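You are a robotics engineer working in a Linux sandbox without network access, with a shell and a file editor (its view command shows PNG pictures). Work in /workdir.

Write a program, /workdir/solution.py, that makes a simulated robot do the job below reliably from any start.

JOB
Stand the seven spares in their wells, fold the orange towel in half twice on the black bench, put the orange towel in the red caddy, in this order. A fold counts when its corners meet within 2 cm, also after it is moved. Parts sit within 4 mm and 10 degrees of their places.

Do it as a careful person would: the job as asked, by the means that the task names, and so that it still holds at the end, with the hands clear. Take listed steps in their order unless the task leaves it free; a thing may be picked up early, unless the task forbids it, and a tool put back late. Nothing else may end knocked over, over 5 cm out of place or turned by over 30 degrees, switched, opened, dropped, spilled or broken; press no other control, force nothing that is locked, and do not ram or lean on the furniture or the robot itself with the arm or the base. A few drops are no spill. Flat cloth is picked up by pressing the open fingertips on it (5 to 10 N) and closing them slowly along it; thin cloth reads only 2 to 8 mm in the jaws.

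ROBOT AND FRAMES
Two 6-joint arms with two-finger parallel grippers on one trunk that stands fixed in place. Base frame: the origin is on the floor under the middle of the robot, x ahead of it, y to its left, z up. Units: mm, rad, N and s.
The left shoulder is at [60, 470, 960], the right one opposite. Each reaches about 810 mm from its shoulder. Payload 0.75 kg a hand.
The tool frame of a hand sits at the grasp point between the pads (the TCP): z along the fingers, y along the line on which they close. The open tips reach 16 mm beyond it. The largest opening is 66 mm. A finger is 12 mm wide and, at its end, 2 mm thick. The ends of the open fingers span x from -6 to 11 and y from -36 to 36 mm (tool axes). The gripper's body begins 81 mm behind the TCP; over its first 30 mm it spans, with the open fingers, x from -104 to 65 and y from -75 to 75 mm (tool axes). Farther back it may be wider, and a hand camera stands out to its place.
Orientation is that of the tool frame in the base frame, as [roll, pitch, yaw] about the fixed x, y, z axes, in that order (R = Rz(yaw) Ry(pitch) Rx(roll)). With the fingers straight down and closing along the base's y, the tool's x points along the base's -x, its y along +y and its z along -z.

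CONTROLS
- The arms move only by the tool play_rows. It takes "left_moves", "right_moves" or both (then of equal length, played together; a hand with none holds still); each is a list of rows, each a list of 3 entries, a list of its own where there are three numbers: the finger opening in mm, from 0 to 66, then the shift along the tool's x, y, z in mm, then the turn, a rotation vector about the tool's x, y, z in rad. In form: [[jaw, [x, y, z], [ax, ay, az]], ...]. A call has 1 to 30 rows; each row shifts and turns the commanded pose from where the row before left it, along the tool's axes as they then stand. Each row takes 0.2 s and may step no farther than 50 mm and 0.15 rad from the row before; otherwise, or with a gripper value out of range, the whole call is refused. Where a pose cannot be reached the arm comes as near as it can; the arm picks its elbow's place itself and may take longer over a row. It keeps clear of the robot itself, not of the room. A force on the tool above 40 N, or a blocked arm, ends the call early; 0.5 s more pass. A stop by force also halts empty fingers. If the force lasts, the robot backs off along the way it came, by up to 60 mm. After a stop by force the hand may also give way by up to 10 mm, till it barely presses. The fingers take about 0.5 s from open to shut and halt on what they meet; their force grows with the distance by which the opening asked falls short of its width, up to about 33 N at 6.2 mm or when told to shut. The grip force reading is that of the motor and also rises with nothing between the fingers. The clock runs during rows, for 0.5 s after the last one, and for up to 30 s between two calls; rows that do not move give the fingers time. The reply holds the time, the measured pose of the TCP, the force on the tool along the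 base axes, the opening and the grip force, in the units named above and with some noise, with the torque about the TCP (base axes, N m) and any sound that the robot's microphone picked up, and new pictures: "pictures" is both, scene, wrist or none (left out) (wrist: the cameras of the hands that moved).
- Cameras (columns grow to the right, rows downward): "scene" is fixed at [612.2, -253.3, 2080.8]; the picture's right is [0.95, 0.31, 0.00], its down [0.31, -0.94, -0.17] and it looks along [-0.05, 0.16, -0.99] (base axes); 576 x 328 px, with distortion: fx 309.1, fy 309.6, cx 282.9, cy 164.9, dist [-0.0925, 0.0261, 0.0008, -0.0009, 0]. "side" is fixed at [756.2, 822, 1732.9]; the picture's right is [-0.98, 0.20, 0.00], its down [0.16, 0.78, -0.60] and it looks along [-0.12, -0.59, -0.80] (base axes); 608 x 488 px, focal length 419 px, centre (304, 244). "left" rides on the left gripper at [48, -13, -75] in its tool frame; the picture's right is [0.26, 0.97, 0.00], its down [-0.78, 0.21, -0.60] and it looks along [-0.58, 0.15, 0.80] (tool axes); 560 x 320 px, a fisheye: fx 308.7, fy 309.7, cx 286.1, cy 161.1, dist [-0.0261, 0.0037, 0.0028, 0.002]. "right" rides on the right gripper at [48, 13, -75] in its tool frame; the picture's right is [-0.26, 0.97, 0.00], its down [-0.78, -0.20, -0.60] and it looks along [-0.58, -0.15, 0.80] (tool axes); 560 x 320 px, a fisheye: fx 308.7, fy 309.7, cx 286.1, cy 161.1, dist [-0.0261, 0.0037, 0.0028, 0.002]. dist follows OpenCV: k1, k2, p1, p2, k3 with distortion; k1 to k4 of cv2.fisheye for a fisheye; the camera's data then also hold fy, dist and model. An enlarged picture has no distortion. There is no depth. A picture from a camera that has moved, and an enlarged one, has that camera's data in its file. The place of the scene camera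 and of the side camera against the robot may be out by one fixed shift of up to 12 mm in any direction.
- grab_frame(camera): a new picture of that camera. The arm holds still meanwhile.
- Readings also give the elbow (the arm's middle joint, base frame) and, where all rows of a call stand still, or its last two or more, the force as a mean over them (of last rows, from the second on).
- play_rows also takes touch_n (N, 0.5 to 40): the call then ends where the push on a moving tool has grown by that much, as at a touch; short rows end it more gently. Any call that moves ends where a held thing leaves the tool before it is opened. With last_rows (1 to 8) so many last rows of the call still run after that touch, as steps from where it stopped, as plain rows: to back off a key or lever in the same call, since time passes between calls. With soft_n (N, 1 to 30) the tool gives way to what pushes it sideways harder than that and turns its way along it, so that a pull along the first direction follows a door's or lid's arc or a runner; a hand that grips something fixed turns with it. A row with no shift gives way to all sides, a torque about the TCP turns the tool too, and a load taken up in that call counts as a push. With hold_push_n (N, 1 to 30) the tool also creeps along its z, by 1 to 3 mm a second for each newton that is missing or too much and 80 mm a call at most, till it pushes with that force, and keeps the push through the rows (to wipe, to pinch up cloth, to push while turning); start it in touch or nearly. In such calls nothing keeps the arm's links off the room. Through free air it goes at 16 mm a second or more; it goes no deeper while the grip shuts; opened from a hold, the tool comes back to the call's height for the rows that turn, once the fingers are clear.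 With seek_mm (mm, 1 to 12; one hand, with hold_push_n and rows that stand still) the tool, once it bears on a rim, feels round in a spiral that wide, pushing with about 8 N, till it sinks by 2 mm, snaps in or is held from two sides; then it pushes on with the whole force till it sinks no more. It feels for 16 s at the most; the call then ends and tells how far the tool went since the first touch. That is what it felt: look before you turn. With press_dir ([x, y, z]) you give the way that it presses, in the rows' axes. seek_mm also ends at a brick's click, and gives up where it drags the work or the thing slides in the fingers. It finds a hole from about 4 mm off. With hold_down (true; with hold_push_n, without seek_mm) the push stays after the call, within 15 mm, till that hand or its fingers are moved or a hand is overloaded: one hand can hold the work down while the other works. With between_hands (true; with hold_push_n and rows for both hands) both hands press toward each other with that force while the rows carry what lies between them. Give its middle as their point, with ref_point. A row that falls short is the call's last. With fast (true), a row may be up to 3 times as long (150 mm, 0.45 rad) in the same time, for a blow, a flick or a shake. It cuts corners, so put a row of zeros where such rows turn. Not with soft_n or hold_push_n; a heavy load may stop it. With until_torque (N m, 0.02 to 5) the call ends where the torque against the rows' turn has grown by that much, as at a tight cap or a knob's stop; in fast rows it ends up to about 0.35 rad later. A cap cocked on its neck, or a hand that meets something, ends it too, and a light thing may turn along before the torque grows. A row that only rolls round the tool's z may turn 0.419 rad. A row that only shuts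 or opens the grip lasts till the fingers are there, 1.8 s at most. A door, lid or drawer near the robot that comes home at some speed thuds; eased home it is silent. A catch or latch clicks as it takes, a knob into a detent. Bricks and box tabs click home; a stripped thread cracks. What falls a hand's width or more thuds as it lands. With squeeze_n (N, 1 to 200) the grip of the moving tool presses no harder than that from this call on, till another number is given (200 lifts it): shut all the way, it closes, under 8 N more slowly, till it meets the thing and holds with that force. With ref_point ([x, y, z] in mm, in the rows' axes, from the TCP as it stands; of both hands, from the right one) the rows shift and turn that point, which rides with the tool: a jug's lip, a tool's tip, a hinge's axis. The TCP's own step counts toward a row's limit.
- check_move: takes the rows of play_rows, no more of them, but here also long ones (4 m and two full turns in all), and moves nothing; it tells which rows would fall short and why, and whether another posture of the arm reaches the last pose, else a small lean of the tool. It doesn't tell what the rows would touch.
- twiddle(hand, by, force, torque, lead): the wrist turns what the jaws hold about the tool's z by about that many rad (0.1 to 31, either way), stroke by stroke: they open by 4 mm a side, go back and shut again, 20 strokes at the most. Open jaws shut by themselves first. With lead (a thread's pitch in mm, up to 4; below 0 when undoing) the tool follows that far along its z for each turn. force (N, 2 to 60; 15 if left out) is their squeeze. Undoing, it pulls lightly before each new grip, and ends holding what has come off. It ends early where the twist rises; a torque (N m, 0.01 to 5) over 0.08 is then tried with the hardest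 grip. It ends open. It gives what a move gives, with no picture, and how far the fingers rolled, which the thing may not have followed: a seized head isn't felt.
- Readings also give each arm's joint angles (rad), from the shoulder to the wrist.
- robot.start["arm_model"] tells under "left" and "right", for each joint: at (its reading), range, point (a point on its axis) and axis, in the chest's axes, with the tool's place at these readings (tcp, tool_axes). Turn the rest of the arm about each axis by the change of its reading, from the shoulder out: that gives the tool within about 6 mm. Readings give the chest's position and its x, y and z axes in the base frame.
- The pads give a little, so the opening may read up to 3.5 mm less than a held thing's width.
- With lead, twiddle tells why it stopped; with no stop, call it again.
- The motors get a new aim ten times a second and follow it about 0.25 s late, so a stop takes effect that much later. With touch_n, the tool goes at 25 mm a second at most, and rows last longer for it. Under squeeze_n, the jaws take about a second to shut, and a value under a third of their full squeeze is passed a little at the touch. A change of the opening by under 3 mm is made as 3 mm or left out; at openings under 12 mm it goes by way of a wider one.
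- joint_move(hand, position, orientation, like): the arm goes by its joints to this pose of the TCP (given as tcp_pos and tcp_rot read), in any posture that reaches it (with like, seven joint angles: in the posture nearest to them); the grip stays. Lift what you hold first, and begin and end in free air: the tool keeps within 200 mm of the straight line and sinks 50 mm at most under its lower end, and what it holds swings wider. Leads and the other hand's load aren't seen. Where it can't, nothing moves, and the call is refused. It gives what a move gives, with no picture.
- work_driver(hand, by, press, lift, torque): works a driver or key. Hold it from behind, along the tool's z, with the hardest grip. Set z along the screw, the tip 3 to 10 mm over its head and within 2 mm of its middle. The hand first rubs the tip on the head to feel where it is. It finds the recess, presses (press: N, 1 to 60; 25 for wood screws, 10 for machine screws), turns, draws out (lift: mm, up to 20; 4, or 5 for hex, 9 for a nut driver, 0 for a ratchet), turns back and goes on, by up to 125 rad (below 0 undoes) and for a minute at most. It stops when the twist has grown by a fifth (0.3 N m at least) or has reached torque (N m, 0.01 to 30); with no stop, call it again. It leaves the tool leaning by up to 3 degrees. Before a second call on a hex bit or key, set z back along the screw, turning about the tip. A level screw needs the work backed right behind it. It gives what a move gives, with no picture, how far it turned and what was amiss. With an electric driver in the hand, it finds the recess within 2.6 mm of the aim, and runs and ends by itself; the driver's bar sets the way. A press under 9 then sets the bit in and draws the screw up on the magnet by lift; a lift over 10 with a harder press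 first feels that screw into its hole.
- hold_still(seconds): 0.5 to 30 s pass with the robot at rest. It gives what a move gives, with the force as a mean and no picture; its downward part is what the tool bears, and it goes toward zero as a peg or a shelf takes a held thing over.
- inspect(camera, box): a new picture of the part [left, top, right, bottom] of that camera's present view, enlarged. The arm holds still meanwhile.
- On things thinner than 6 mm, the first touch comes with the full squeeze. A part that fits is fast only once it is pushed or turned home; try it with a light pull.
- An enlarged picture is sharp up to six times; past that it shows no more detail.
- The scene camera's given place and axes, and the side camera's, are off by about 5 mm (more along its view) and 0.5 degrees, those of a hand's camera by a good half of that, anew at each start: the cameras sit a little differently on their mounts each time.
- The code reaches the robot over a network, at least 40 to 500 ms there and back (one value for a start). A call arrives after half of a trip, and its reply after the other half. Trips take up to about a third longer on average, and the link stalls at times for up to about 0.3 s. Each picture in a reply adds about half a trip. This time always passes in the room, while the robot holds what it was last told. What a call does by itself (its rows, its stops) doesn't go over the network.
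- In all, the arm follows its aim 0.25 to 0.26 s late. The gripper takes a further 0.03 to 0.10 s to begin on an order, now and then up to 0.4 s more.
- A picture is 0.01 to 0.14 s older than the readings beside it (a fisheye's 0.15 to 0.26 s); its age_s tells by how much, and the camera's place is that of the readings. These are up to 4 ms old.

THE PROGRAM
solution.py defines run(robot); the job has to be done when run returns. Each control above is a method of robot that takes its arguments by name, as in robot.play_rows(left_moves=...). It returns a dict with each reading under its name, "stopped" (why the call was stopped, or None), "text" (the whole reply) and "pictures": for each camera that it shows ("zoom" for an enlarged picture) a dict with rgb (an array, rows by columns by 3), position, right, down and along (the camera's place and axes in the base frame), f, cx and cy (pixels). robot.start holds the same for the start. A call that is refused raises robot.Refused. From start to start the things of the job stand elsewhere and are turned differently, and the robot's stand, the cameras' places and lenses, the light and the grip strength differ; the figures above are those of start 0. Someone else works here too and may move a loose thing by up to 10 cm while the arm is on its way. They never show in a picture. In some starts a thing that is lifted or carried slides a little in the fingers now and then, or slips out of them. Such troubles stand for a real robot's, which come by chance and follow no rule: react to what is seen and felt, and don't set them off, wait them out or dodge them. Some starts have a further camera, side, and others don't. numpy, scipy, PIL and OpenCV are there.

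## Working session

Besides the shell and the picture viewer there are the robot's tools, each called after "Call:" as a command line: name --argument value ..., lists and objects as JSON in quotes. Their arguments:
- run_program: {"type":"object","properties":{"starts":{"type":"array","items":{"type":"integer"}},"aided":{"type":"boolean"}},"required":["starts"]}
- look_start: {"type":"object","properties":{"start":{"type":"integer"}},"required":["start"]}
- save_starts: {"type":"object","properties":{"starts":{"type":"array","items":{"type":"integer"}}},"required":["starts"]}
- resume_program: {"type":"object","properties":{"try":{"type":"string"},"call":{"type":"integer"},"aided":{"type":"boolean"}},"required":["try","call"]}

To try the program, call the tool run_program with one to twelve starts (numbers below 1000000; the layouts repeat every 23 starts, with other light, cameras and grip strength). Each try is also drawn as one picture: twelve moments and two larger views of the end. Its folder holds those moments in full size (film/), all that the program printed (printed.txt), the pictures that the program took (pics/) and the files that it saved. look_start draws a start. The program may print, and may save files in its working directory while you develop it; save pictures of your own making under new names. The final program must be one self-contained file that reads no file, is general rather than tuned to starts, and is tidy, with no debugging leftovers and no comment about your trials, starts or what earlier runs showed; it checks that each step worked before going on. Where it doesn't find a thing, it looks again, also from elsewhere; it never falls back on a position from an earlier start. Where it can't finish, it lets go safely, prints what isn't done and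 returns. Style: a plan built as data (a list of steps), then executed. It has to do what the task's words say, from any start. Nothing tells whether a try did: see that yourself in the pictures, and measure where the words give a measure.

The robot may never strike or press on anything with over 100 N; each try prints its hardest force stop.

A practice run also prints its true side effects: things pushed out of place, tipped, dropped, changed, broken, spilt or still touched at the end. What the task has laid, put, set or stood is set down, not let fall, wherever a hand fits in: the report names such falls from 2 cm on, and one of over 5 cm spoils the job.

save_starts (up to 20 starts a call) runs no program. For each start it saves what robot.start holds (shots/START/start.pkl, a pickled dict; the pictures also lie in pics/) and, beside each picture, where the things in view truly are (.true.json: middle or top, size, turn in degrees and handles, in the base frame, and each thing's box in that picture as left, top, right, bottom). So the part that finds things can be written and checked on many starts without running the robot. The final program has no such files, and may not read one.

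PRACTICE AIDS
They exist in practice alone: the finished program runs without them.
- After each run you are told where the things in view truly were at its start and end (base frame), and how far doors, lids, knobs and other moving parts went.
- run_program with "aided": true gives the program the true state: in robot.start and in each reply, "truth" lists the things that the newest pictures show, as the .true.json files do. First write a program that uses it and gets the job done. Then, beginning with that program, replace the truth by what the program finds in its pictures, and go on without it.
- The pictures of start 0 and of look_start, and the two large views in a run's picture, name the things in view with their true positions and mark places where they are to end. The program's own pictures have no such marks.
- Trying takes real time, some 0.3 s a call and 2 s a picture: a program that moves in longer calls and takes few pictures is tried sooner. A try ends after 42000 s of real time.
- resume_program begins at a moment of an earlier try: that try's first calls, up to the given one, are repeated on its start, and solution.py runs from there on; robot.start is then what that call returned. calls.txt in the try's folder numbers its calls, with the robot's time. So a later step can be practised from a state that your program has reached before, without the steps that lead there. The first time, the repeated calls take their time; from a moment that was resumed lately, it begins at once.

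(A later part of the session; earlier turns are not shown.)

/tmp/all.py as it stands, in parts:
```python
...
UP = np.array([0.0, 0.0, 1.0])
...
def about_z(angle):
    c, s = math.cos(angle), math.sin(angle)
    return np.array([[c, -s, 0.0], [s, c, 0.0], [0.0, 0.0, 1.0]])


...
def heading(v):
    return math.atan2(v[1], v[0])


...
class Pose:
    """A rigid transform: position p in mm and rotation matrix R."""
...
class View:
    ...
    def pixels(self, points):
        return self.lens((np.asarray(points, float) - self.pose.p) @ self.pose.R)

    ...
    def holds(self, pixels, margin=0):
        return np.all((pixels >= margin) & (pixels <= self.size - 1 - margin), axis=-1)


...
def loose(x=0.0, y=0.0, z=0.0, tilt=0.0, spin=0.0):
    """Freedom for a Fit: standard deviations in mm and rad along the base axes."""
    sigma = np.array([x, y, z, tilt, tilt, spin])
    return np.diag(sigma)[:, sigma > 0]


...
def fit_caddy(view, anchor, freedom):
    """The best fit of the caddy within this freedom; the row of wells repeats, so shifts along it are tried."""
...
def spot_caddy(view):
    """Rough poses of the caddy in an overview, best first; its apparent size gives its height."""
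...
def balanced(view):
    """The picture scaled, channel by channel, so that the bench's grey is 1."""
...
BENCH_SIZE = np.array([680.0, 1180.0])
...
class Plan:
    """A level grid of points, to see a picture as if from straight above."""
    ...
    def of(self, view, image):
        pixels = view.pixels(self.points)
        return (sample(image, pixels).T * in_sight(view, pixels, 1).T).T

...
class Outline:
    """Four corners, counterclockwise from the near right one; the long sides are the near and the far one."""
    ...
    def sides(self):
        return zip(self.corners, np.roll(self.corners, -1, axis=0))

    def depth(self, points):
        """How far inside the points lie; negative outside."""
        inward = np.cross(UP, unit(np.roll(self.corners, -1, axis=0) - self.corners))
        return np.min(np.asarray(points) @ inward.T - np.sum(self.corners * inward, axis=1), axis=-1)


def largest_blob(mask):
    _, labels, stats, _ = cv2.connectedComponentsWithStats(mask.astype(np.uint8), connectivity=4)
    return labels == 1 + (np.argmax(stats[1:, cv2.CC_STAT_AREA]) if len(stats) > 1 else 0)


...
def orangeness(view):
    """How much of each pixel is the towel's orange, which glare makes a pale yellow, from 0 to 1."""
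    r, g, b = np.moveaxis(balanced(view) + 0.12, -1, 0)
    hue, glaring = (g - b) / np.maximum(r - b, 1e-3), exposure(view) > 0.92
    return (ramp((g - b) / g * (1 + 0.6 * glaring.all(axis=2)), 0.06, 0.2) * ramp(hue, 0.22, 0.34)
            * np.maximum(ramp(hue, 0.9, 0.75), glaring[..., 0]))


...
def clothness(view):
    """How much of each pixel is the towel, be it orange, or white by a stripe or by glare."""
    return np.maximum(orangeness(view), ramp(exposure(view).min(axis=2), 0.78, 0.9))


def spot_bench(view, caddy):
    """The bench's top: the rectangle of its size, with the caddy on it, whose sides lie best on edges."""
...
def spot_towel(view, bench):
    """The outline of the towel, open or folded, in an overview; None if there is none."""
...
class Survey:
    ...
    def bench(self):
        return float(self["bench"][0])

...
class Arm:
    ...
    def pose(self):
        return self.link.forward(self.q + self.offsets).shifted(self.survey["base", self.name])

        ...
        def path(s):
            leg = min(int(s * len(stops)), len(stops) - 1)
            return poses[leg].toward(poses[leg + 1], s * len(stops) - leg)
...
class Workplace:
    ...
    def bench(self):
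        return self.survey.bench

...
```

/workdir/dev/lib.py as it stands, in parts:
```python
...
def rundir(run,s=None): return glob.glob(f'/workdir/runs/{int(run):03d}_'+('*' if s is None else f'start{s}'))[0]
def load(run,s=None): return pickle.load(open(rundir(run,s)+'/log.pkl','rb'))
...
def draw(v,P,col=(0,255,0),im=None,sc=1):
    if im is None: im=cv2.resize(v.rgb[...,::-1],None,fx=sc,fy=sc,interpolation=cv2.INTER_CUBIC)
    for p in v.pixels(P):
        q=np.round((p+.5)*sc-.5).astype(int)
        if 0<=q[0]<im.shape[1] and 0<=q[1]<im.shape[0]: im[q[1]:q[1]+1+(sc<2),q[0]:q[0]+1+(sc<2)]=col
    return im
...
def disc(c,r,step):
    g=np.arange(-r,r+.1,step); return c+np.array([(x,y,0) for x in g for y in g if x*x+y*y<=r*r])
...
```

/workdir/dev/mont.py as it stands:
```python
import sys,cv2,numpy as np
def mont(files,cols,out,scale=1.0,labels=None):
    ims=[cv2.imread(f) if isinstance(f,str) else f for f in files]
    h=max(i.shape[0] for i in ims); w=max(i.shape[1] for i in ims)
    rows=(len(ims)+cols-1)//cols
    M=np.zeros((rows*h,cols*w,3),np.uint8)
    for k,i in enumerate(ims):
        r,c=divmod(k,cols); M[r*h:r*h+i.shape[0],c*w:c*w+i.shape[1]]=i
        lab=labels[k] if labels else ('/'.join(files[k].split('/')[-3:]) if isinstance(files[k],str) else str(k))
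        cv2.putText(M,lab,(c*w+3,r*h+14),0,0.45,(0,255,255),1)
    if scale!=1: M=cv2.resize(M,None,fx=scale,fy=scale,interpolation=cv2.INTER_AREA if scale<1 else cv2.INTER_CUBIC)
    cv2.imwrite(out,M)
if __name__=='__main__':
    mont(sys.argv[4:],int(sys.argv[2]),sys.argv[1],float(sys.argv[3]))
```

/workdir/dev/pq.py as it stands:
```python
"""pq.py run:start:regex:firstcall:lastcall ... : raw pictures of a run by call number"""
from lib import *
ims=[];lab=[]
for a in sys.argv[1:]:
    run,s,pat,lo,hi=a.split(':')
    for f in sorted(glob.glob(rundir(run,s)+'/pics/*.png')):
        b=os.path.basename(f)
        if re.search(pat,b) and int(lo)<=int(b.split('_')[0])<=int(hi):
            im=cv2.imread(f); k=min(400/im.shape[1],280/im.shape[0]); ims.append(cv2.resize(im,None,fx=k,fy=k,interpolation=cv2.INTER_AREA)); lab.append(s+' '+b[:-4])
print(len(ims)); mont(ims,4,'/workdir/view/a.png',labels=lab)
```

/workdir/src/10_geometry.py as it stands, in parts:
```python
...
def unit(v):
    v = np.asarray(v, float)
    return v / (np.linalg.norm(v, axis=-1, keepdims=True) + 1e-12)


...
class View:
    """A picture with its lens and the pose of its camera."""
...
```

```bash
cd /workdir/dev; cat >> lib.py <<'E'
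def rawview(run,s,n):
    f=glob.glob(rundir(run,s)+'/pics/%03d_*.png'%n)[0]; p=json.load(open(f[:-3]+'json')); p=p['camera'] if isinstance(p.get('camera'),dict) else p; p['rgb']=cv2.imread(f)[...,::-1].copy(); v=View(p); v.hidden=None; v.source=("scene",); return v
def rawbench(run,s):
    fs=sorted(glob.glob(rundir(run,s)+'/pics/*.png')); ns=[int(os.path.basename(f).split('_')[0]) for f in fs if 'scene' in f]; n=[k for k in ns if k>0][0]
    v=rawview(run,s,n); rough=spot_caddy(v)[0]; z=rawview(run,s,n+1); ray=np.append(unit(rough.p-z.pose.p),np.zeros(3))
    fit=fit_caddy(z,rough,np.column_stack([loose(6,6,0,0.01,0.03),40*ray])); return fit.pose,spot_bench(v,fit.pose)
E
cat > h7.py <<'E'
from lib import *
c,top=rawbench(88,277); print(c.p,top.corners)
for n in (527,531,562,563):
    v=rawview(88,277,n); t=spot_towel(v,top); print(n,t.corners[:,:2].ravel(),t.length,t.widths,t.misfit)
im=draw(v,np.vstack([np.linspace(a,b,80) for a,b in t.sides()]),sc=1)
mont([im,cv2.cvtColor((255*orangeness(v)).astype(np.uint8),8),cv2.cvtColor((255*clothness(v)).astype(np.uint8),8),cv2.cvtColor((255*(balanced(v)[...,0]>1.15)).astype(np.uint8),8)],2,'/workdir/view/a.png')
E
python3 h7.py; sed -n 1,400p ../src/10_geometry.py | grep -n "def balanced" -A14
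```

```text
[ 533.3  -329.83  734.64] [[ 365.73 -576.65  734.32]
 [1042.73 -512.81  732.99]
 [ 931.96  661.97  736.53]
 [ 254.96  598.13  737.85]]
527 [ 328.67 -143.66  581.39 -103.42  512.91  294.73  277.66  257.16] 403.9288843038759 [255.89 238.21] 928.0
531 [ 328.69 -143.55  581.54 -103.19  513.11  294.85  278.06  257.34] 403.8743764744225 [256.03 238.01] 852.0
562 [ 329.43 -153.47  588.46 -104.88  512.19  301.71  253.16  253.13] 413.68231201171824 [263.55 263.55] 552.0
563 [ 328.62 -143.75  581.32 -103.33  512.96  294.75  277.78  257.19] 403.9347802051152 [255.9  238.15] 920.0
```

View /workdir/view/a.png

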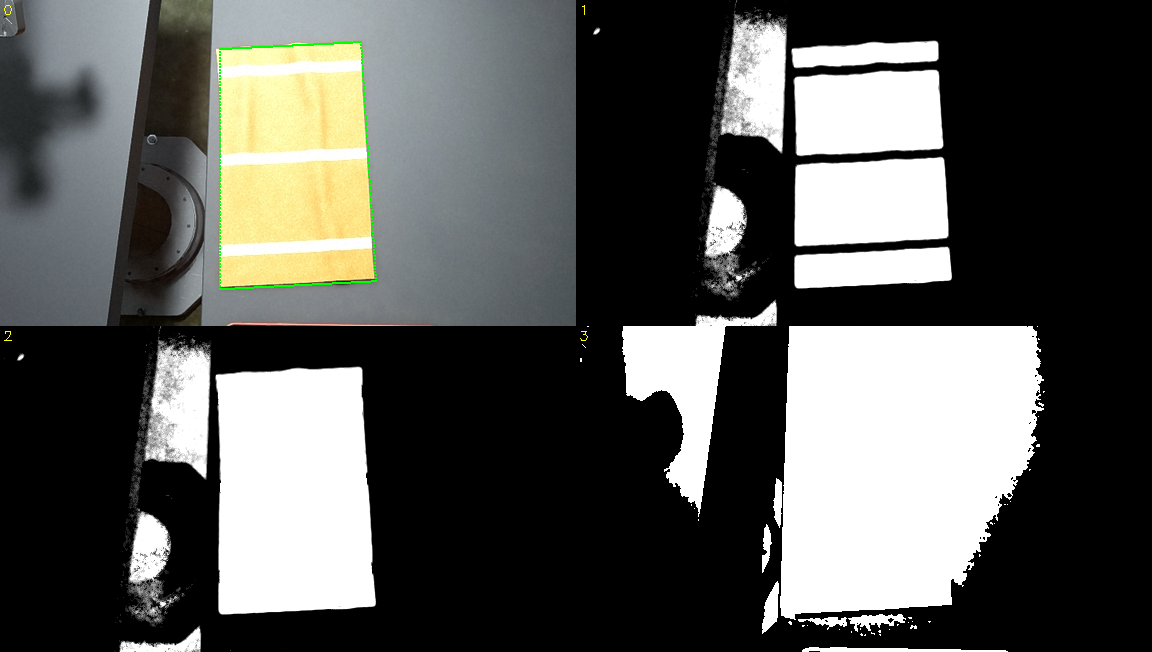

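```bash
cd /workdir/dev; grep -n "def balanced" -B2 -A10 ../src/*.py | cut -d- -f3- ; cat > h7.py <<'E'
from lib import *
c,top=rawbench(88,277)
v=rawview(88,277,563)
for dz in (-15,-8,0,8,15):
    T=Outline(top.corners*[1,1,0]+[0,0,c.p[2]+dz]); t=spot_towel(v,T); print(dz,t.length,t.widths,t.misfit)
im=draw(v,np.vstack([np.linspace(a,b,80) for a,b in t.sides()]),sc=3)[60:940,560:1220]
o=cv2.cvtColor(cv2.resize((255*clothness(v)).astype(np.uint8),None,fx=3,fy=3),8)[60:940,560:1220]
mont([im,o],2,'/workdir/view/a.png')
print(v.rgb[278:294,300])
E
python3 h7.py; tail -30 ../runs/088_start277/calls.txt | cut -c1-150
```

```text
@per_view
../src/37_spotting.py:15:def balanced(view):
    """The picture scaled, channel by channel, so that the bench's grey is 1."""
    rgb = cv2.GaussianBlur(view.rgb, (0, 0), 0.8).astype(np.float32)
    some = rgb[::5, ::5].reshape(-1, 3)
    some = np.vstack([some[(some.min(axis=1) > 35) & (some.max(axis=1) < 235)], [100, 100, 100]])
    casts, cast = np.log(some / some.mean(axis=1, keepdims=True)), np.zeros(3)
    for within in (0.25, 0.12):
        distance = np.linalg.norm(casts - cast, axis=1)
        greys = distance <= max(within, distance.min())
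        cast = np.median(casts[greys & (some[:, 2] >= np.percentile(some[greys, 2], 75))], axis=0)
    return rgb / (np.exp(cast) * np.median(some[greys])).astype(np.float32)
-15 408.6635819494296 [258.93 240.94] 1648.0
-8 406.5497909380744 [257.57 239.7 ] 996.0
0 404.15396373097565 [256.08 238.37] 952.0
8 401.77127192066285 [254.49 236.91] 840.0
15 399.6739719389778 [253.2  235.62] 696.0
[[248 219 123]
 [251 226 128]
 [254 232 135]
 [254 235 145]
 [232 216 148]
 [ 92  79  42]
 [109 100  88]
 [122 118 117]
 [125 123 124]
 [129 129 131]
 [132 133 136]
 [134 135 138]
 [134 135 141]
 [135 138 142]
 [134 137 140]
 [134 137 140]]
497 756.1 s play_rows
498 757.1 s play_rows
499 757.2 s grab_frame
500 757.6 s inspect
501 759.0 s play_rows
502 760.0 s play_rows
503 760.2 s grab_frame
504 760.5 s inspect
505 761.9 s play_rows
506 762.9 s play_rows
507 763.0 s grab_frame
508 763.4 s inspect
509 764.8 s play_rows
510 765.8 s play_rows
511 765.9 s grab_frame
512 766.2 s inspect
513 767.6 s play_rows
514 768.6 s play_rows
515 768.7 s grab_frame
516 769.0 s inspect
517 770.4 s play_rows
518 771.4 s play_rows
519 771.5 s grab_frame
520 771.8 s inspect
521 773.1 s play_rows
522 774.1 s play_rows
523 774.3 s grab_frame
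524 774.6 s inspect
525 775.9 s play_rows
526 777.0 s play_rows
```

View /workdir/view/a.png

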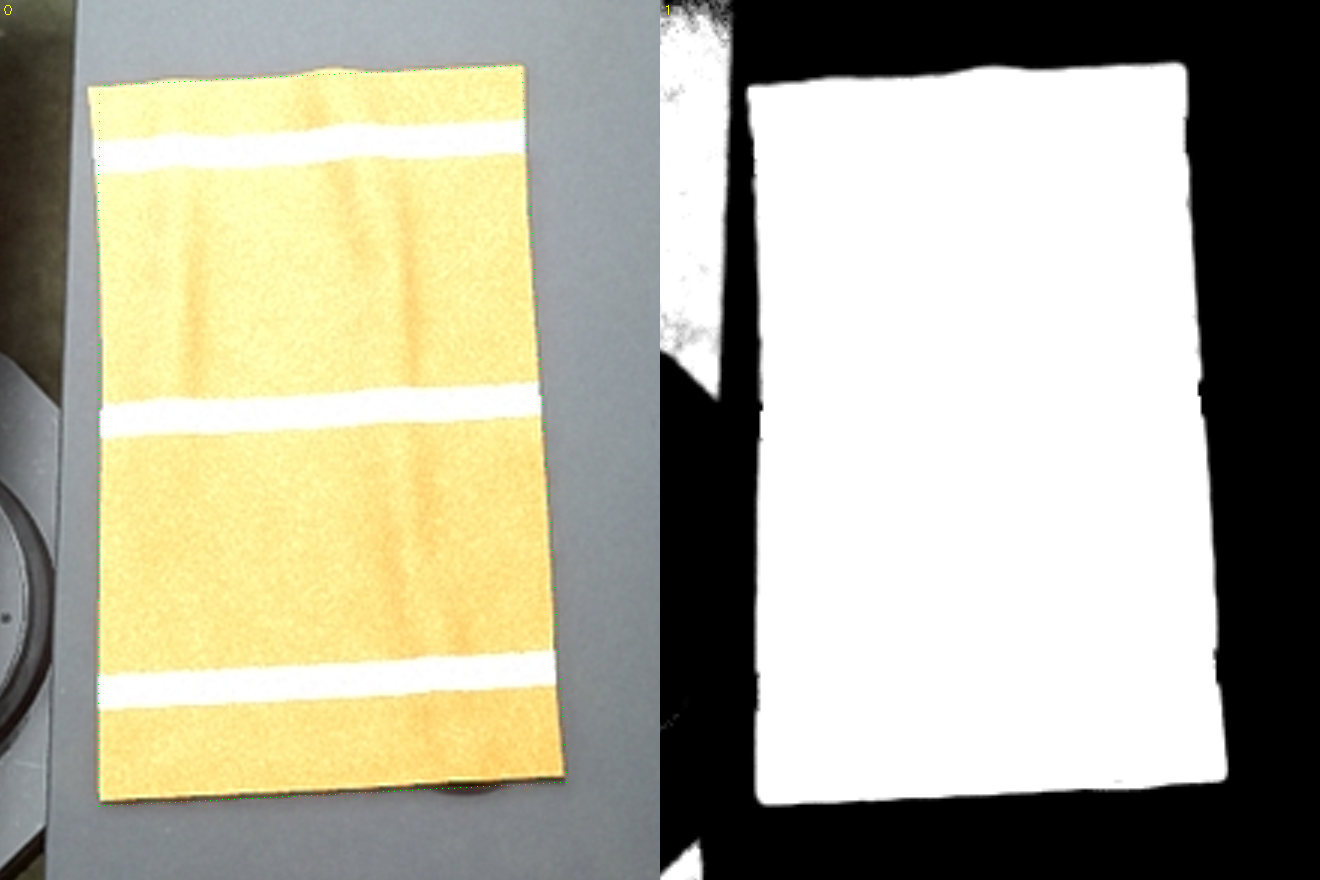

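```bash
cd /workdir/dev; cat > h7.py <<'E'
from lib import *
c,top=rawbench(88,277)
ims=[]
for n,dz in ((562,0),(563,0),(563,-15)):
    view=rawview(88,277,n); bench=Outline(top.corners*[1,1,0]+[0,0,c.p[2]+dz]); outline=spot_towel(view,bench)
    plan = Plan(Pose(bench.middle + 5 * UP, about_z(heading(bench.across))), BENCH_SIZE / 2 + 20, 2.0)
    orange, cloth = (cv2.medianBlur((plan.of(view, image * (balanced(view)[..., 0] > 1.15)) > 0.5).astype(np.uint8), 5)
                     for image in (orangeness(view), clothness(view)))
    solid = cv2.morphologyEx(cloth & cv2.dilate(orange, plan.disc(24)), cv2.MORPH_CLOSE, plan.disc(16))
    body = largest_blob(cv2.morphologyEx(solid, cv2.MORPH_OPEN, plan.disc(40)))
    inside, cl = outline.depth(plan.points) * view.holds(view.pixels(plan.points), 4), largest_blob(solid & cloth | body)
    im=np.dstack([cloth*255,body*120,0*body]).astype(np.uint8); im[cl&(inside<-6)]=(0,0,255); im[~cl&(inside>6)]=(0,255,255); ims.append(im)
mont(ims,3,'/workdir/view/a.png')
E
python3 h7.py
```

```text
(no output)
```

View /workdir/view/a.png

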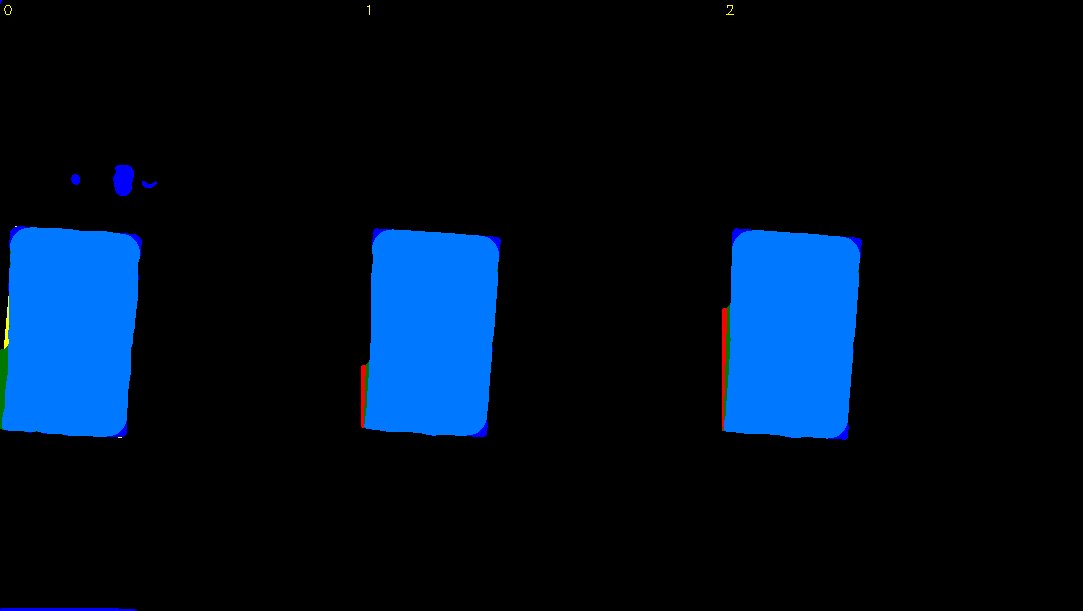

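```bash
cd /workdir; cat runs/088_start275/printed.txt | cut -c1-200; wc -l runs/088_start275/calls.txt; ls runs/088_start275/pics | grep png | tr '\n' ' '
```

```text
While trying to stand the grease pot in its well: the grease pot isn't where it was seen
While trying to stand the grease pot in its well: the grease pot isn't where it was seen
While trying to stand the grease pot in its well: the grease pot isn't where it was seen
While trying to stand the grease pot in its well: the grease pot isn't where it was seen
While trying to stand the grease pot in its well: the grease pot isn't where it was seen
While trying to stand the grease pot in its well: the grease pot was not found
While trying to stand the grease pot in its well: the grease pot isn't where it was seen
While trying to stand the grease pot in its well: the grease pot isn't where it was seen
While trying to stand the grease pot in its well: the grease pot isn't where it was seen
While trying to stand the grease pot in its well: the grease pot isn't where it was seen
Stopped: it went wrong 10 times. Not done: stand the grease pot in its well; stand the descaler bottle in its well; stand the thermostat carton in its well; stand the drain valve in its well; stand th
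895 runs/088_start275/calls.txt
000_left.png 000_right.png 000_scene.png 000_side.png 002_scene.png 003_zoom.png 004_scene.png 005_scene.png 006_zoom.png 007_zoom.png 009_right.png 012_zoom.png 014_right.png 017_right.png 020_right.png 023_right.png 028_zoom.png 031_zoom.png 034_zoom.png 036_zoom.png 039_zoom.png 041_zoom.png 044_zoom.png 045_scene.png 046_zoom.png 047_zoom.png 048_zoom.png 049_zoom.png 050_zoom.png 051_zoom.png 052_zoom.png 053_zoom.png 054_zoom.png 055_zoom.png 056_zoom.png 057_zoom.png 058_zoom.png 059_zoom.png 060_zoom.png 061_zoom.png 062_zoom.png 063_zoom.png 064_zoom.png 065_zoom.png 066_zoom.png 067_zoom.png 068_zoom.png 069_zoom.png 070_zoom.png 073_left.png 081_left.png 087_left.png 095_left.png 098_zoom.png 099_scene.png 100_zoom.png 101_zoom.png 102_zoom.png 103_zoom.png 104_zoom.png 105_zoom.png 106_zoom.png 107_zoom.png 108_zoom.png 109_zoom.png 110_zoom.png 111_zoom.png 112_zoom.png 113_zoom.png 114_zoom.png 115_zoom.png 116_zoom.png 117_zoom.png 118_zoom.png 119_zoom.png 120_zoom.png 121_zoom.png 122_zoom.png 123_zoom.png 124_zoom.png 125_zoom.png 126_zoom.png 127_zoom.png 128_zoom.png 129_zoom.png 130_zoom.png 133_right.png 136_left.png 139_left.png 141_left.png 144_left.png 146_left.png 150_right.png 152_right.png 155_right.png 157_right.png 159_right.png 162_zoom.png 163_zoom.png 164_zoom.png 165_zoom.png 166_zoom.png 167_zoom.png 168_zoom.png 169_zoom.png 170_zoom.png 171_zoom.png 172_zoom.png 173_zoom.png 174_zoom.png 175_zoom.png 176_zoom.png 177_zoom.png 178_zoom.png 179_zoom.png 180_zoom.png 181_zoom.png 182_zoom.png 183_zoom.png 184_zoom.png 185_zoom.png 188_right.png 191_right.png 197_zoom.png 198_scene.png 199_zoom.png 200_zoom.png 201_zoom.png 202_zoom.png 203_zoom.png 204_zoom.png 205_zoom.png 206_zoom.png 207_zoom.png 208_zoom.png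 209_zoom.png 210_zoom.png 211_zoom.png 212_zoom.png 213_zoom.png 214_zoom.png 215_zoom.png 216_zoom.png 217_zoom.png 218_zoom.png 219_zoom.png 220_zoom.png 221_zoom.png 222_zoom.png 223_zoom.png 224_zoom.png 225_zoom.png 228_right.png 231_left.png 233_left.png 236_left.png 238_left.png 240_left.png 244_right.png 246_right.png 248_right.png 251_right.png 253_right.png 255_zoom.png 256_zoom.png 257_zoom.png 258_zoom.png 259_zoom.png 260_zoom.png 261_zoom.png 262_zoom.png 263_zoom.png 264_zoom.png 265_zoom.png 266_zoom.png 267_zoom.png 268_zoom.png 269_zoom.png 270_zoom.png 271_zoom.png 272_zoom.png 273_zoom.png 274_zoom.png 275_zoom.png 276_zoom.png 277_zoom.png 278_zoom.png 281_left.png 285_zoom.png 286_scene.png 287_zoom.png 288_zoom.png 289_zoom.png 290_zoom.png 291_zoom.png 292_zoom.png 293_zoom.png 294_zoom.png 295_zoom.png 296_zoom.png 297_zoom.png 298_zoom.png 299_zoom.png 300_zoom.png 301_zoom.png 302_zoom.png 303_zoom.png 304_zoom.png 305_zoom.png 306_zoom.png 307_zoom.png 308_zoom.png 309_zoom.png 310_zoom.png 311_zoom.png 312_zoom.png 313_zoom.png 316_right.png 319_left.png 321_left.png 323_left.png 325_left.png 328_left.png 331_right.png 333_right.png 335_right.png 338_right.png 340_right.png 342_zoom.png 343_zoom.png 344_zoom.png 345_zoom.png 346_zoom.png 347_zoom.png 348_zoom.png 349_zoom.png 350_zoom.png 351_zoom.png 352_zoom.png 353_zoom.png 354_zoom.png 355_zoom.png 356_zoom.png 357_zoom.png 358_zoom.png 359_zoom.png 360_zoom.png 361_zoom.png 362_zoom.png 363_zoom.png 364_zoom.png 365_zoom.png 368_right.png 372_zoom.png 373_scene.png 374_zoom.png 375_zoom.png 376_zoom.png 377_zoom.png 378_zoom.png 379_zoom.png 380_zoom.png 381_zoom.png 382_zoom.png 383_zoom.png 384_zoom.png 385_zoom.png 386_zoom.png 387_zoom.png 388_zoom.png 389_zoom.png 390_zoom.png 391_zoom.png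 392_zoom.png 393_zoom.png 394_zoom.png 395_zoom.png 396_zoom.png 397_zoom.png 398_zoom.png 399_zoom.png 400_zoom.png 403_right.png 406_left.png 408_left.png 410_left.png 412_left.png 414_left.png 418_right.png 420_right.png 422_right.png 424_right.png 426_right.png 428_zoom.png 429_zoom.png 430_zoom.png 431_zoom.png 432_zoom.png 433_zoom.png 434_zoom.png 435_zoom.png 436_zoom.png 437_zoom.png 438_zoom.png 439_zoom.png 440_zoom.png 441_zoom.png 442_zoom.png 443_zoom.png 444_zoom.png 445_zoom.png 446_zoom.png 447_zoom.png 448_zoom.png 449_zoom.png 451_zoom.png 452_zoom.png 454_right.png 458_zoom.png 459_scene.png 460_zoom.png 461_zoom.png 462_zoom.png 463_zoom.png 464_zoom.png 465_zoom.png 466_zoom.png 467_zoom.png 468_zoom.png 469_zoom.png 470_zoom.png 471_zoom.png 472_zoom.png 473_zoom.png 474_zoom.png 475_zoom.png 476_zoom.png 477_zoom.png 478_zoom.png 479_zoom.png 480_zoom.png 481_zoom.png 482_zoom.png 483_zoom.png 484_zoom.png 485_zoom.png 486_zoom.png 489_right.png 492_left.png 494_left.png 496_left.png 498_left.png 500_left.png 504_right.png 506_right.png 508_right.png 510_right.png 512_right.png 514_zoom.png 515_zoom.png 516_zoom.png 517_zoom.png 518_zoom.png 519_zoom.png 520_zoom.png 521_zoom.png 522_zoom.png 523_zoom.png 524_zoom.png 525_zoom.png 526_zoom.png 527_zoom.png 528_zoom.png 529_zoom.png 530_zoom.png 531_zoom.png 532_zoom.png 533_zoom.png 534_zoom.png 535_zoom.png 536_zoom.png 537_zoom.png 540_left.png 544_zoom.png 545_scene.png 546_zoom.png 547_zoom.png 548_zoom.png 549_zoom.png 550_zoom.png 551_zoom.png 552_zoom.png 553_zoom.png 554_zoom.png 555_zoom.png 556_zoom.png 557_zoom.png 558_zoom.png 559_zoom.png 560_zoom.png 561_zoom.png 562_zoom.png 563_zoom.png 564_zoom.png 565_zoom.png 566_zoom.png 567_zoom.png 568_zoom.png 569_zoom.png 570_zoom.png 571_zoom.png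 572_zoom.png 574_right.png 577_left.png 580_left.png 582_left.png 584_left.png 586_left.png 589_right.png 591_right.png 593_right.png 595_right.png 598_right.png 602_zoom.png 603_scene.png 604_zoom.png 605_zoom.png 606_zoom.png 607_zoom.png 608_zoom.png 609_zoom.png 610_zoom.png 611_zoom.png 612_zoom.png 613_zoom.png 614_zoom.png 615_zoom.png 616_zoom.png 617_zoom.png 618_zoom.png 619_zoom.png 620_zoom.png 621_zoom.png 622_zoom.png 623_zoom.png 624_zoom.png 625_zoom.png 626_zoom.png 627_zoom.png 628_zoom.png 630_right.png 633_left.png 636_left.png 638_left.png 640_left.png 642_left.png 645_right.png 647_right.png 649_right.png 651_right.png 653_right.png 656_zoom.png 657_zoom.png 658_zoom.png 659_zoom.png 660_zoom.png 661_zoom.png 662_zoom.png 663_zoom.png 664_zoom.png 665_zoom.png 666_zoom.png 667_zoom.png 668_zoom.png 669_zoom.png 670_zoom.png 671_zoom.png 672_zoom.png 673_zoom.png 674_zoom.png 675_zoom.png 676_zoom.png 677_zoom.png 678_zoom.png 679_zoom.png 681_right.png 685_zoom.png 686_scene.png 687_zoom.png 688_zoom.png 689_zoom.png 690_zoom.png 691_zoom.png 692_zoom.png 693_zoom.png 694_zoom.png 695_zoom.png 696_zoom.png 697_zoom.png 698_zoom.png 699_zoom.png 700_zoom.png 701_zoom.png 702_zoom.png 703_zoom.png 704_zoom.png 705_zoom.png 706_zoom.png 707_zoom.png 708_zoom.png 709_zoom.png 710_zoom.png 711_zoom.png 712_zoom.png 713_zoom.png 715_right.png 718_left.png 720_left.png 722_left.png 725_left.png 727_left.png 730_right.png 732_right.png 734_right.png 736_right.png 738_right.png 740_zoom.png 741_zoom.png 742_zoom.png 743_zoom.png 744_zoom.png 745_zoom.png 746_zoom.png 747_zoom.png 748_zoom.png 749_zoom.png 750_zoom.png 751_zoom.png 752_zoom.png 753_zoom.png 754_zoom.png 755_zoom.png 756_zoom.png 757_zoom.png 758_zoom.png 759_zoom.png 760_zoom.png 761_zoom.png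 762_zoom.png 763_zoom.png 766_right.png 769_right.png 774_zoom.png 775_scene.png 776_zoom.png 777_zoom.png 778_zoom.png 779_zoom.png 780_zoom.png 781_zoom.png 782_zoom.png 783_zoom.png 784_zoom.png 785_zoom.png 786_zoom.png 787_zoom.png 788_zoom.png 789_zoom.png 790_zoom.png 791_zoom.png 792_zoom.png 793_zoom.png 794_zoom.png 795_zoom.png 796_zoom.png 797_zoom.png 798_zoom.png 799_zoom.png 800_zoom.png 801_zoom.png 802_zoom.png 804_right.png 807_left.png 809_left.png 811_left.png 813_left.png 816_left.png 819_right.png 821_right.png 823_right.png 825_right.png 827_right.png 829_zoom.png 830_zoom.png 831_zoom.png 832_zoom.png 833_zoom.png 834_zoom.png 835_zoom.png 836_zoom.png 837_zoom.png 838_zoom.png 839_zoom.png 840_zoom.png 841_zoom.png 842_zoom.png 843_zoom.png 844_zoom.png 845_zoom.png 846_zoom.png 847_zoom.png 848_zoom.png 849_zoom.png 850_zoom.png 851_zoom.png 852_zoom.png 854_left.png 858_zoom.png 859_scene.png 860_zoom.png 861_zoom.png 862_zoom.png 863_zoom.png 864_zoom.png 865_zoom.png 866_zoom.png 867_zoom.png 868_zoom.png 869_zoom.png 870_zoom.png 871_zoom.png 872_zoom.png 873_zoom.png 874_zoom.png 875_zoom.png 876_zoom.png 877_zoom.png 878_zoom.png 879_zoom.png 880_zoom.png 881_zoom.png 882_zoom.png 883_zoom.png 884_zoom.png 885_zoom.png 886_zoom.png 888_right.png 891_left.png 893_left.png 895_left.png 897_left.png 899_left.png 903_right.png 905_right.png 907_right.png 909_right.png 911_right.png 913_zoom.png 914_zoom.png 915_zoom.png 916_zoom.png 917_zoom.png 918_zoom.png 919_zoom.png 920_zoom.png 921_zoom.png 922_zoom.png 923_zoom.png 924_zoom.png 925_zoom.png 926_zoom.png 927_zoom.png 928_zoom.png 929_zoom.png 930_zoom.png 931_zoom.png 932_zoom.png 933_zoom.png 934_zoom.png 935_zoom.png 936_zoom.png 938_right.png 
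```

View /workdir/runs/088_start275/film.png

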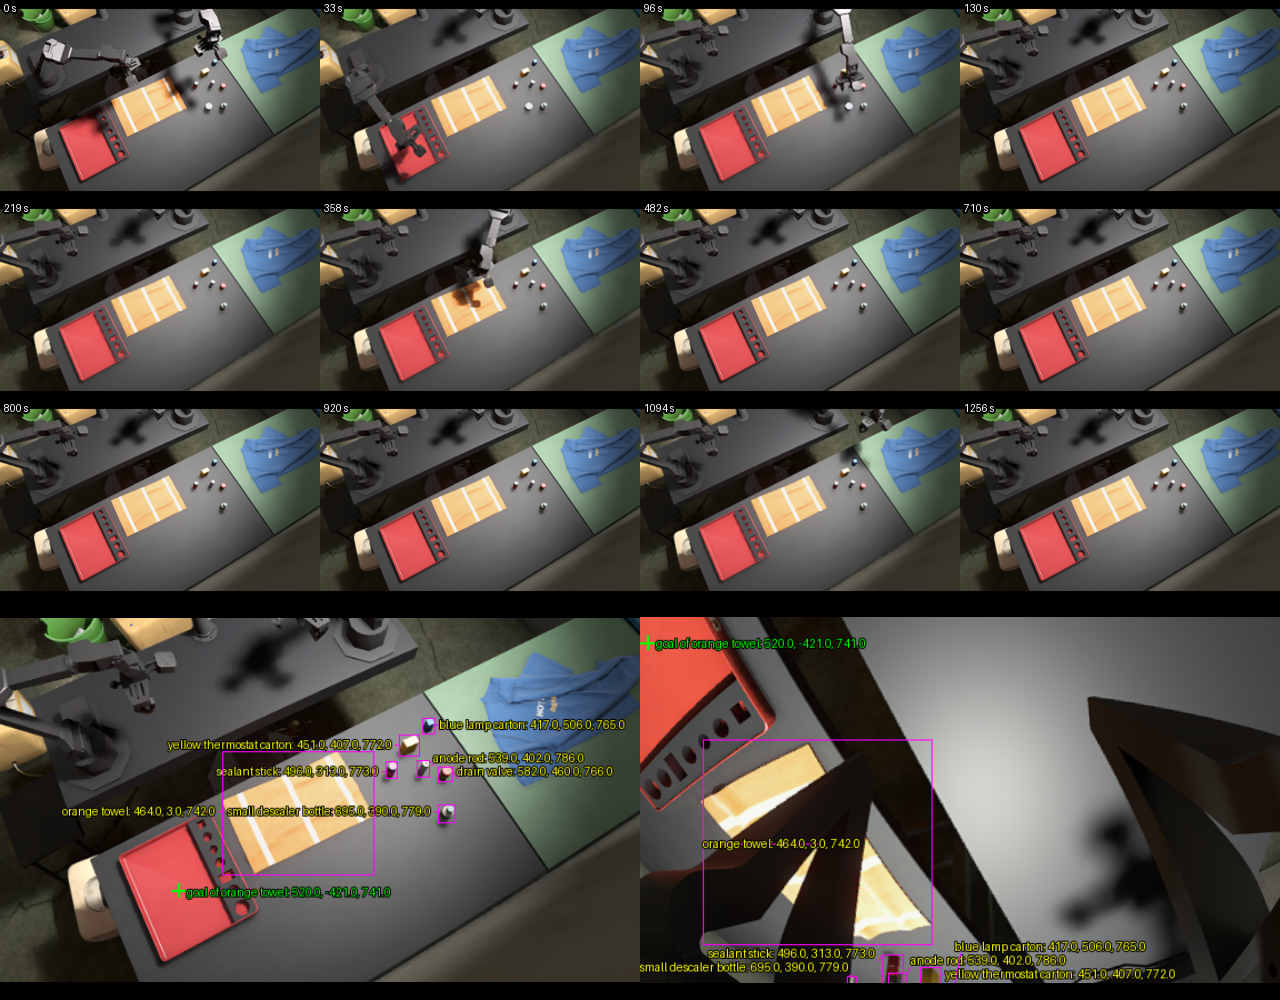

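```bash
cd /workdir/dev; python3 pq.py '88:275:left|scene:70:99'; sed -n 70,100p ../runs/088_start275/calls.txt | tr '\n' ';'; cat ../src/84_hops.py
```

```text
5
70 106.0 s grab_frame;71 107.6 s play_rows;72 113.2 s play_rows;73 115.0 s play_rows;74 115.1 s grab_frame;75 117.5 s play_rows;76 119.5 s play_rows;77 120.7 s play_rows;78 122.3 s play_rows;79 123.9 s play_rows;80 125.7 s play_rows;81 125.7 s grab_frame;82 130.1 s play_rows;83 130.2 s inspect;84 130.3 s grab_frame;85 130.6 s inspect;86 130.9 s inspect;87 131.0 s inspect;88 131.1 s inspect;89 131.2 s inspect;90 131.3 s inspect;91 131.5 s inspect;92 132.2 s inspect;93 132.3 s inspect;94 132.5 s inspect;95 132.6 s inspect;96 132.7 s inspect;97 132.8 s inspect;98 133.0 s inspect;99 133.1 s inspect;100 133.2 s inspect;# ---------------------------------------------------------------- planning how to carry a spare

FINGER_GAP = 8.0
LEAST_EASE = -0.06  # a pose this close to the arm's limits is a last resort
STAND = np.array([130.0, 200.0, -125.0])  # the front, side and top of the robot's stand, from a shoulder
Hop = collections.namedtuple("Hop", "cost arm name grasp start goal")


def obstacles(work, but=None):
    """Points on the caddy and on the spares."""
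    rack = [(x, y, RACK_TOP) for x in np.arange(-165, 166, 7.5) for y in np.arange(RACK_EDGE, CADDY_HALF[1], 7.5)]
    corners = np.column_stack([CORNER_SIGNS * CADDY_HALF, np.full(4, CADDY_RIM)])
    rim = [line_edge(corners[i - 1], corners[i], 6)[0] for i in range(4)]
    things = [pose(SPARES[name].spots[0]) for name, pose in work.spares.items() if name != but]
    return np.concatenate([work.caddy(np.concatenate([rack, *rim]))] + things)


def clearance(work, arm, tool, boxes, points):
    """How far a hand at this pose stays from the points, the bench, the towel's wrinkles and the robot's stand."""
    corners = tool(box_corners(boxes))
    stand = np.max((corners - arm.link.shoulder) * [1, np.sign(arm.link.shoulder[1]), 1] - STAND, axis=1)
    near = np.all((points > corners.min(axis=0) - 25) & (points < corners.max(axis=0) + 25), axis=1)
    height = corners[:, 2].min() - work.bench
    if height < 30 and work.towel.depth(corners[corners[:, 2] < work.bench + height + 5]).max() > -10:
        height = max(height - 10, min(height - 5, -2))
    return min(box_gap(boxes, tool.inverse()(points[near])), stand.min(), height + 3)


def width_in(shape, grasp):
    """How wide the spare is where the fingers pass it."""
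    if not shape.round:
        return 2 * float(np.abs(grasp.R[:2, 1]) @ shape.half)
    return 2 * max(max(band[2:4]) for band in shape.bands if band[1] > grasp.p[2] - 17)


def jaw_for(shape, grasp):
    return min(OPEN, width_in(shape, grasp) + 2 * FINGER_GAP)


def awkwardness(work, arm, tool, boxes, points):
    """The cost of working at this pose; infinite where the arm can't take it or the hand doesn't fit."""
    if abs(tool.R[2, 1]) > 0.3 or tool.R[2, 2] > -0.1 or arm.ease(tool) < LEAST_EASE:
        return np.inf
    ease, spin = arm.ease(tool, arm.raised(tool, 90)), arm.polar(tool)[5]
    room = clearance(work, arm, tool, boxes, points) if ease >= LEAST_EASE and abs(spin) < 2.4 else 0
    lean = math.acos(min(-tool.R[2, 2], 1)) + 2 * abs(tool.R[2, 1])
    strain = 10 * max(0.12 - ease, 0) + (5 - 300 * ease) * (ease < 0)
    return np.inf if room < 1 else strain + 0.2 * spin ** 2 + 8 / min(room, 20) + lean * (1.5 * lean + 0.5)


def twins(shape, pose, any_turn=False):
    """The poses, turned about its own axis, in which a spare looks the same."""
    count = 24 if shape.round or any_turn else 4 if shape.half[0] == shape.half[1] else 2
    return [pose * Pose(R=about_z(2 * math.pi * i / count)) for i in range(count)]


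def grasps(shape, pose):
    """Ways to hold a spare that rests at this pose, as poses of the tool in the spare's axes, each with a cost."""
    upright = pose.R[2, 2] > 0.8
    pitches = [*range(0, 81, 10), 45, 55] if upright else range(-170, 181, 10)
    sides = [0] if shape.round else [side * 90 + skew for side in range(len(set(shape.half))) for skew in (0, -20, 20)]
    holds = [(shape.grip_height if upright else shape.height * (0.6 + 0.25 * pose.R[2, 2]), 0, 0.0)]
    holds += [(shape.height - 8, 0, 2.0), (shape.height - 8, 9, 4.0), (shape.height - 7, 12, 8.0)] if upright else [
        (holds[0][0], 8, 0.5), (holds[0][0], 12, 2.5), (shape.grip_height, 8, 0.5)]
    for (height, short, cost), pitch, side in itertools.product(holds, np.radians(pitches), np.radians(sides)):
        grasp = Pose(UP * height, hand_axes(side, level(side) * pitch)) * Pose(-UP * short)
        yield grasp, cost + 10 * abs(wrap(side, math.pi / 2))


def squared(shape, grasp):
    """The grasp once the shutting fingers have turned a carton square to them."""
    return Pose(R=about_z(0 if shape.round else -wrap(heading(grasp.R[:, 1]), math.pi / 2))) * grasp


def plan_hop(work, name, goals, arms):
    """The easiest way for one of these arms to take a spare to one of these poses, or None."""
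    shape, points, best = SPARES[name], obstacles(work, name), None
    starts = twins(shape, work.spares[name])
    for arm, (grasp, cost) in itertools.product(arms, grasps(shape, work.spares[name])):
        boxes, ends = hand_boxes(jaw_for(shape, grasp)), []
        for poses, hold in ((starts, grasp), (goals, squared(shape, grasp))):
            if cost < (best.cost if best else np.inf):
                costs = [awkwardness(work, arm, pose * hold, boxes, points) for pose in poses]
                cost += min(costs)
                ends.append(poses[int(np.argmin(costs))])
        if cost < (best.cost if best else np.inf):
            best = Hop(cost, arm, name, grasp, *ends)
    return best


def free_spot(work, name, arms, radius):
    """A flat place to put a spare down, clear of the others and about this far from each of these arms."""
    places = places_in_reach(work, 8.0)
    on_towel = work.towel.depth(places)
    radii = np.array([arm.radius(places) for arm in arms])
    cost = np.max(np.abs(radii - radius) / 70 + 10 * ramp(radii, 620, 680), axis=0)
    cost += 6 * ramp(work.top.depth(places), 80, 20) + 6 * ramp(np.abs(on_towel), 42, 26)
    cost += 8 * ramp(Outline.rectangle(work.caddy, 2 * CADDY_HALF).depth(places), -90, -30)
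    cost[on_towel > 0] += 5 * work.roughness(places[on_towel > 0])
    for other, pose in work.spares.items():
        cost += 6 * (other != name) * ramp(np.linalg.norm(places - SPARES[other].middle(pose), axis=1), 150, 50)
    for spot in work.bad_spots:
        cost += 2 * ramp(np.linalg.norm(places - spot, axis=1), 60, 20)
    return Pose(places[np.argmin(cost)])


def hop_aside(work, name, arm, takers, radius, any_turn=False):
    """The easiest way for an arm to stand a spare on a free spot about this far from the arms that are to take it on."""
    shape, spot = SPARES[name], free_spot(work, name, takers, radius)
    return plan_hop(work, name, twins(shape, spot, True) if shape.round or any_turn else handy_turns(work, spot), [arm])


def hop_to_turn(work, name, arm):
    """The easiest way for an arm to lay a fallen spare down anew, close by and with its top not toward the arm."""
    shape, spot = SPARES[name], free_spot(work, name, [arm], 430)
    angles = heading(arm.outward(spot.p)) + np.arange(-2, 3) + work.dice.uniform(-0.2, 0.2)
    lying = [spot * Pose(R=about_z(angle)) * rest for angle in angles for rest in shape.stances["lying"]]
    return plan_hop(work, name, sum((twins(shape, goal) for goal in lying), []), [arm])


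def next_hop(work, name, bearable):
    """The next carry on a spare's way to its well: into it, toward the arm that serves the rack, or to a handier stance."""
    upright, rack = work.spares[name].R[2, 2] > 0.8, rack_arm(work)
    direct = plan_hop(work, name, twins(SPARES[name], seat_of(work.caddy, name)), work.arms) if upright else None
    if direct and direct.cost < bearable:
        return direct
    relays = [hop_aside(work, name, arm, {arm, rack}, 470 if arm is rack else 560) for arm in work.arms]
    hop = min(filter(None, relays), key=lambda hop: hop.cost + 3 * (hop.arm is not rack), default=direct)
    arms = sorted(work.arms, key=lambda arm: arm is not rack)
    for arm in arms:
        hop = hop or hop_aside(work, name, arm, [arm], 450, any_turn=True)
    for arm in arms:
        hop = hop or (None if upright else hop_to_turn(work, name, arm))
    return hop


def handy_turns(work, spot):
    """A carton's poses on a spot with a side about square to the arm that serves the rack."""
    bearing = heading(rack_arm(work).outward(spot.p))
    return [spot * Pose(R=about_z(bearing + quarter * math.pi / 2 + skew)) for quarter in range(4) for skew in (0, -0.2, 0.2)]


def rack_arm(work):
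    return min(work.arms, key=lambda arm: arm.radius(work.caddy.p))
```

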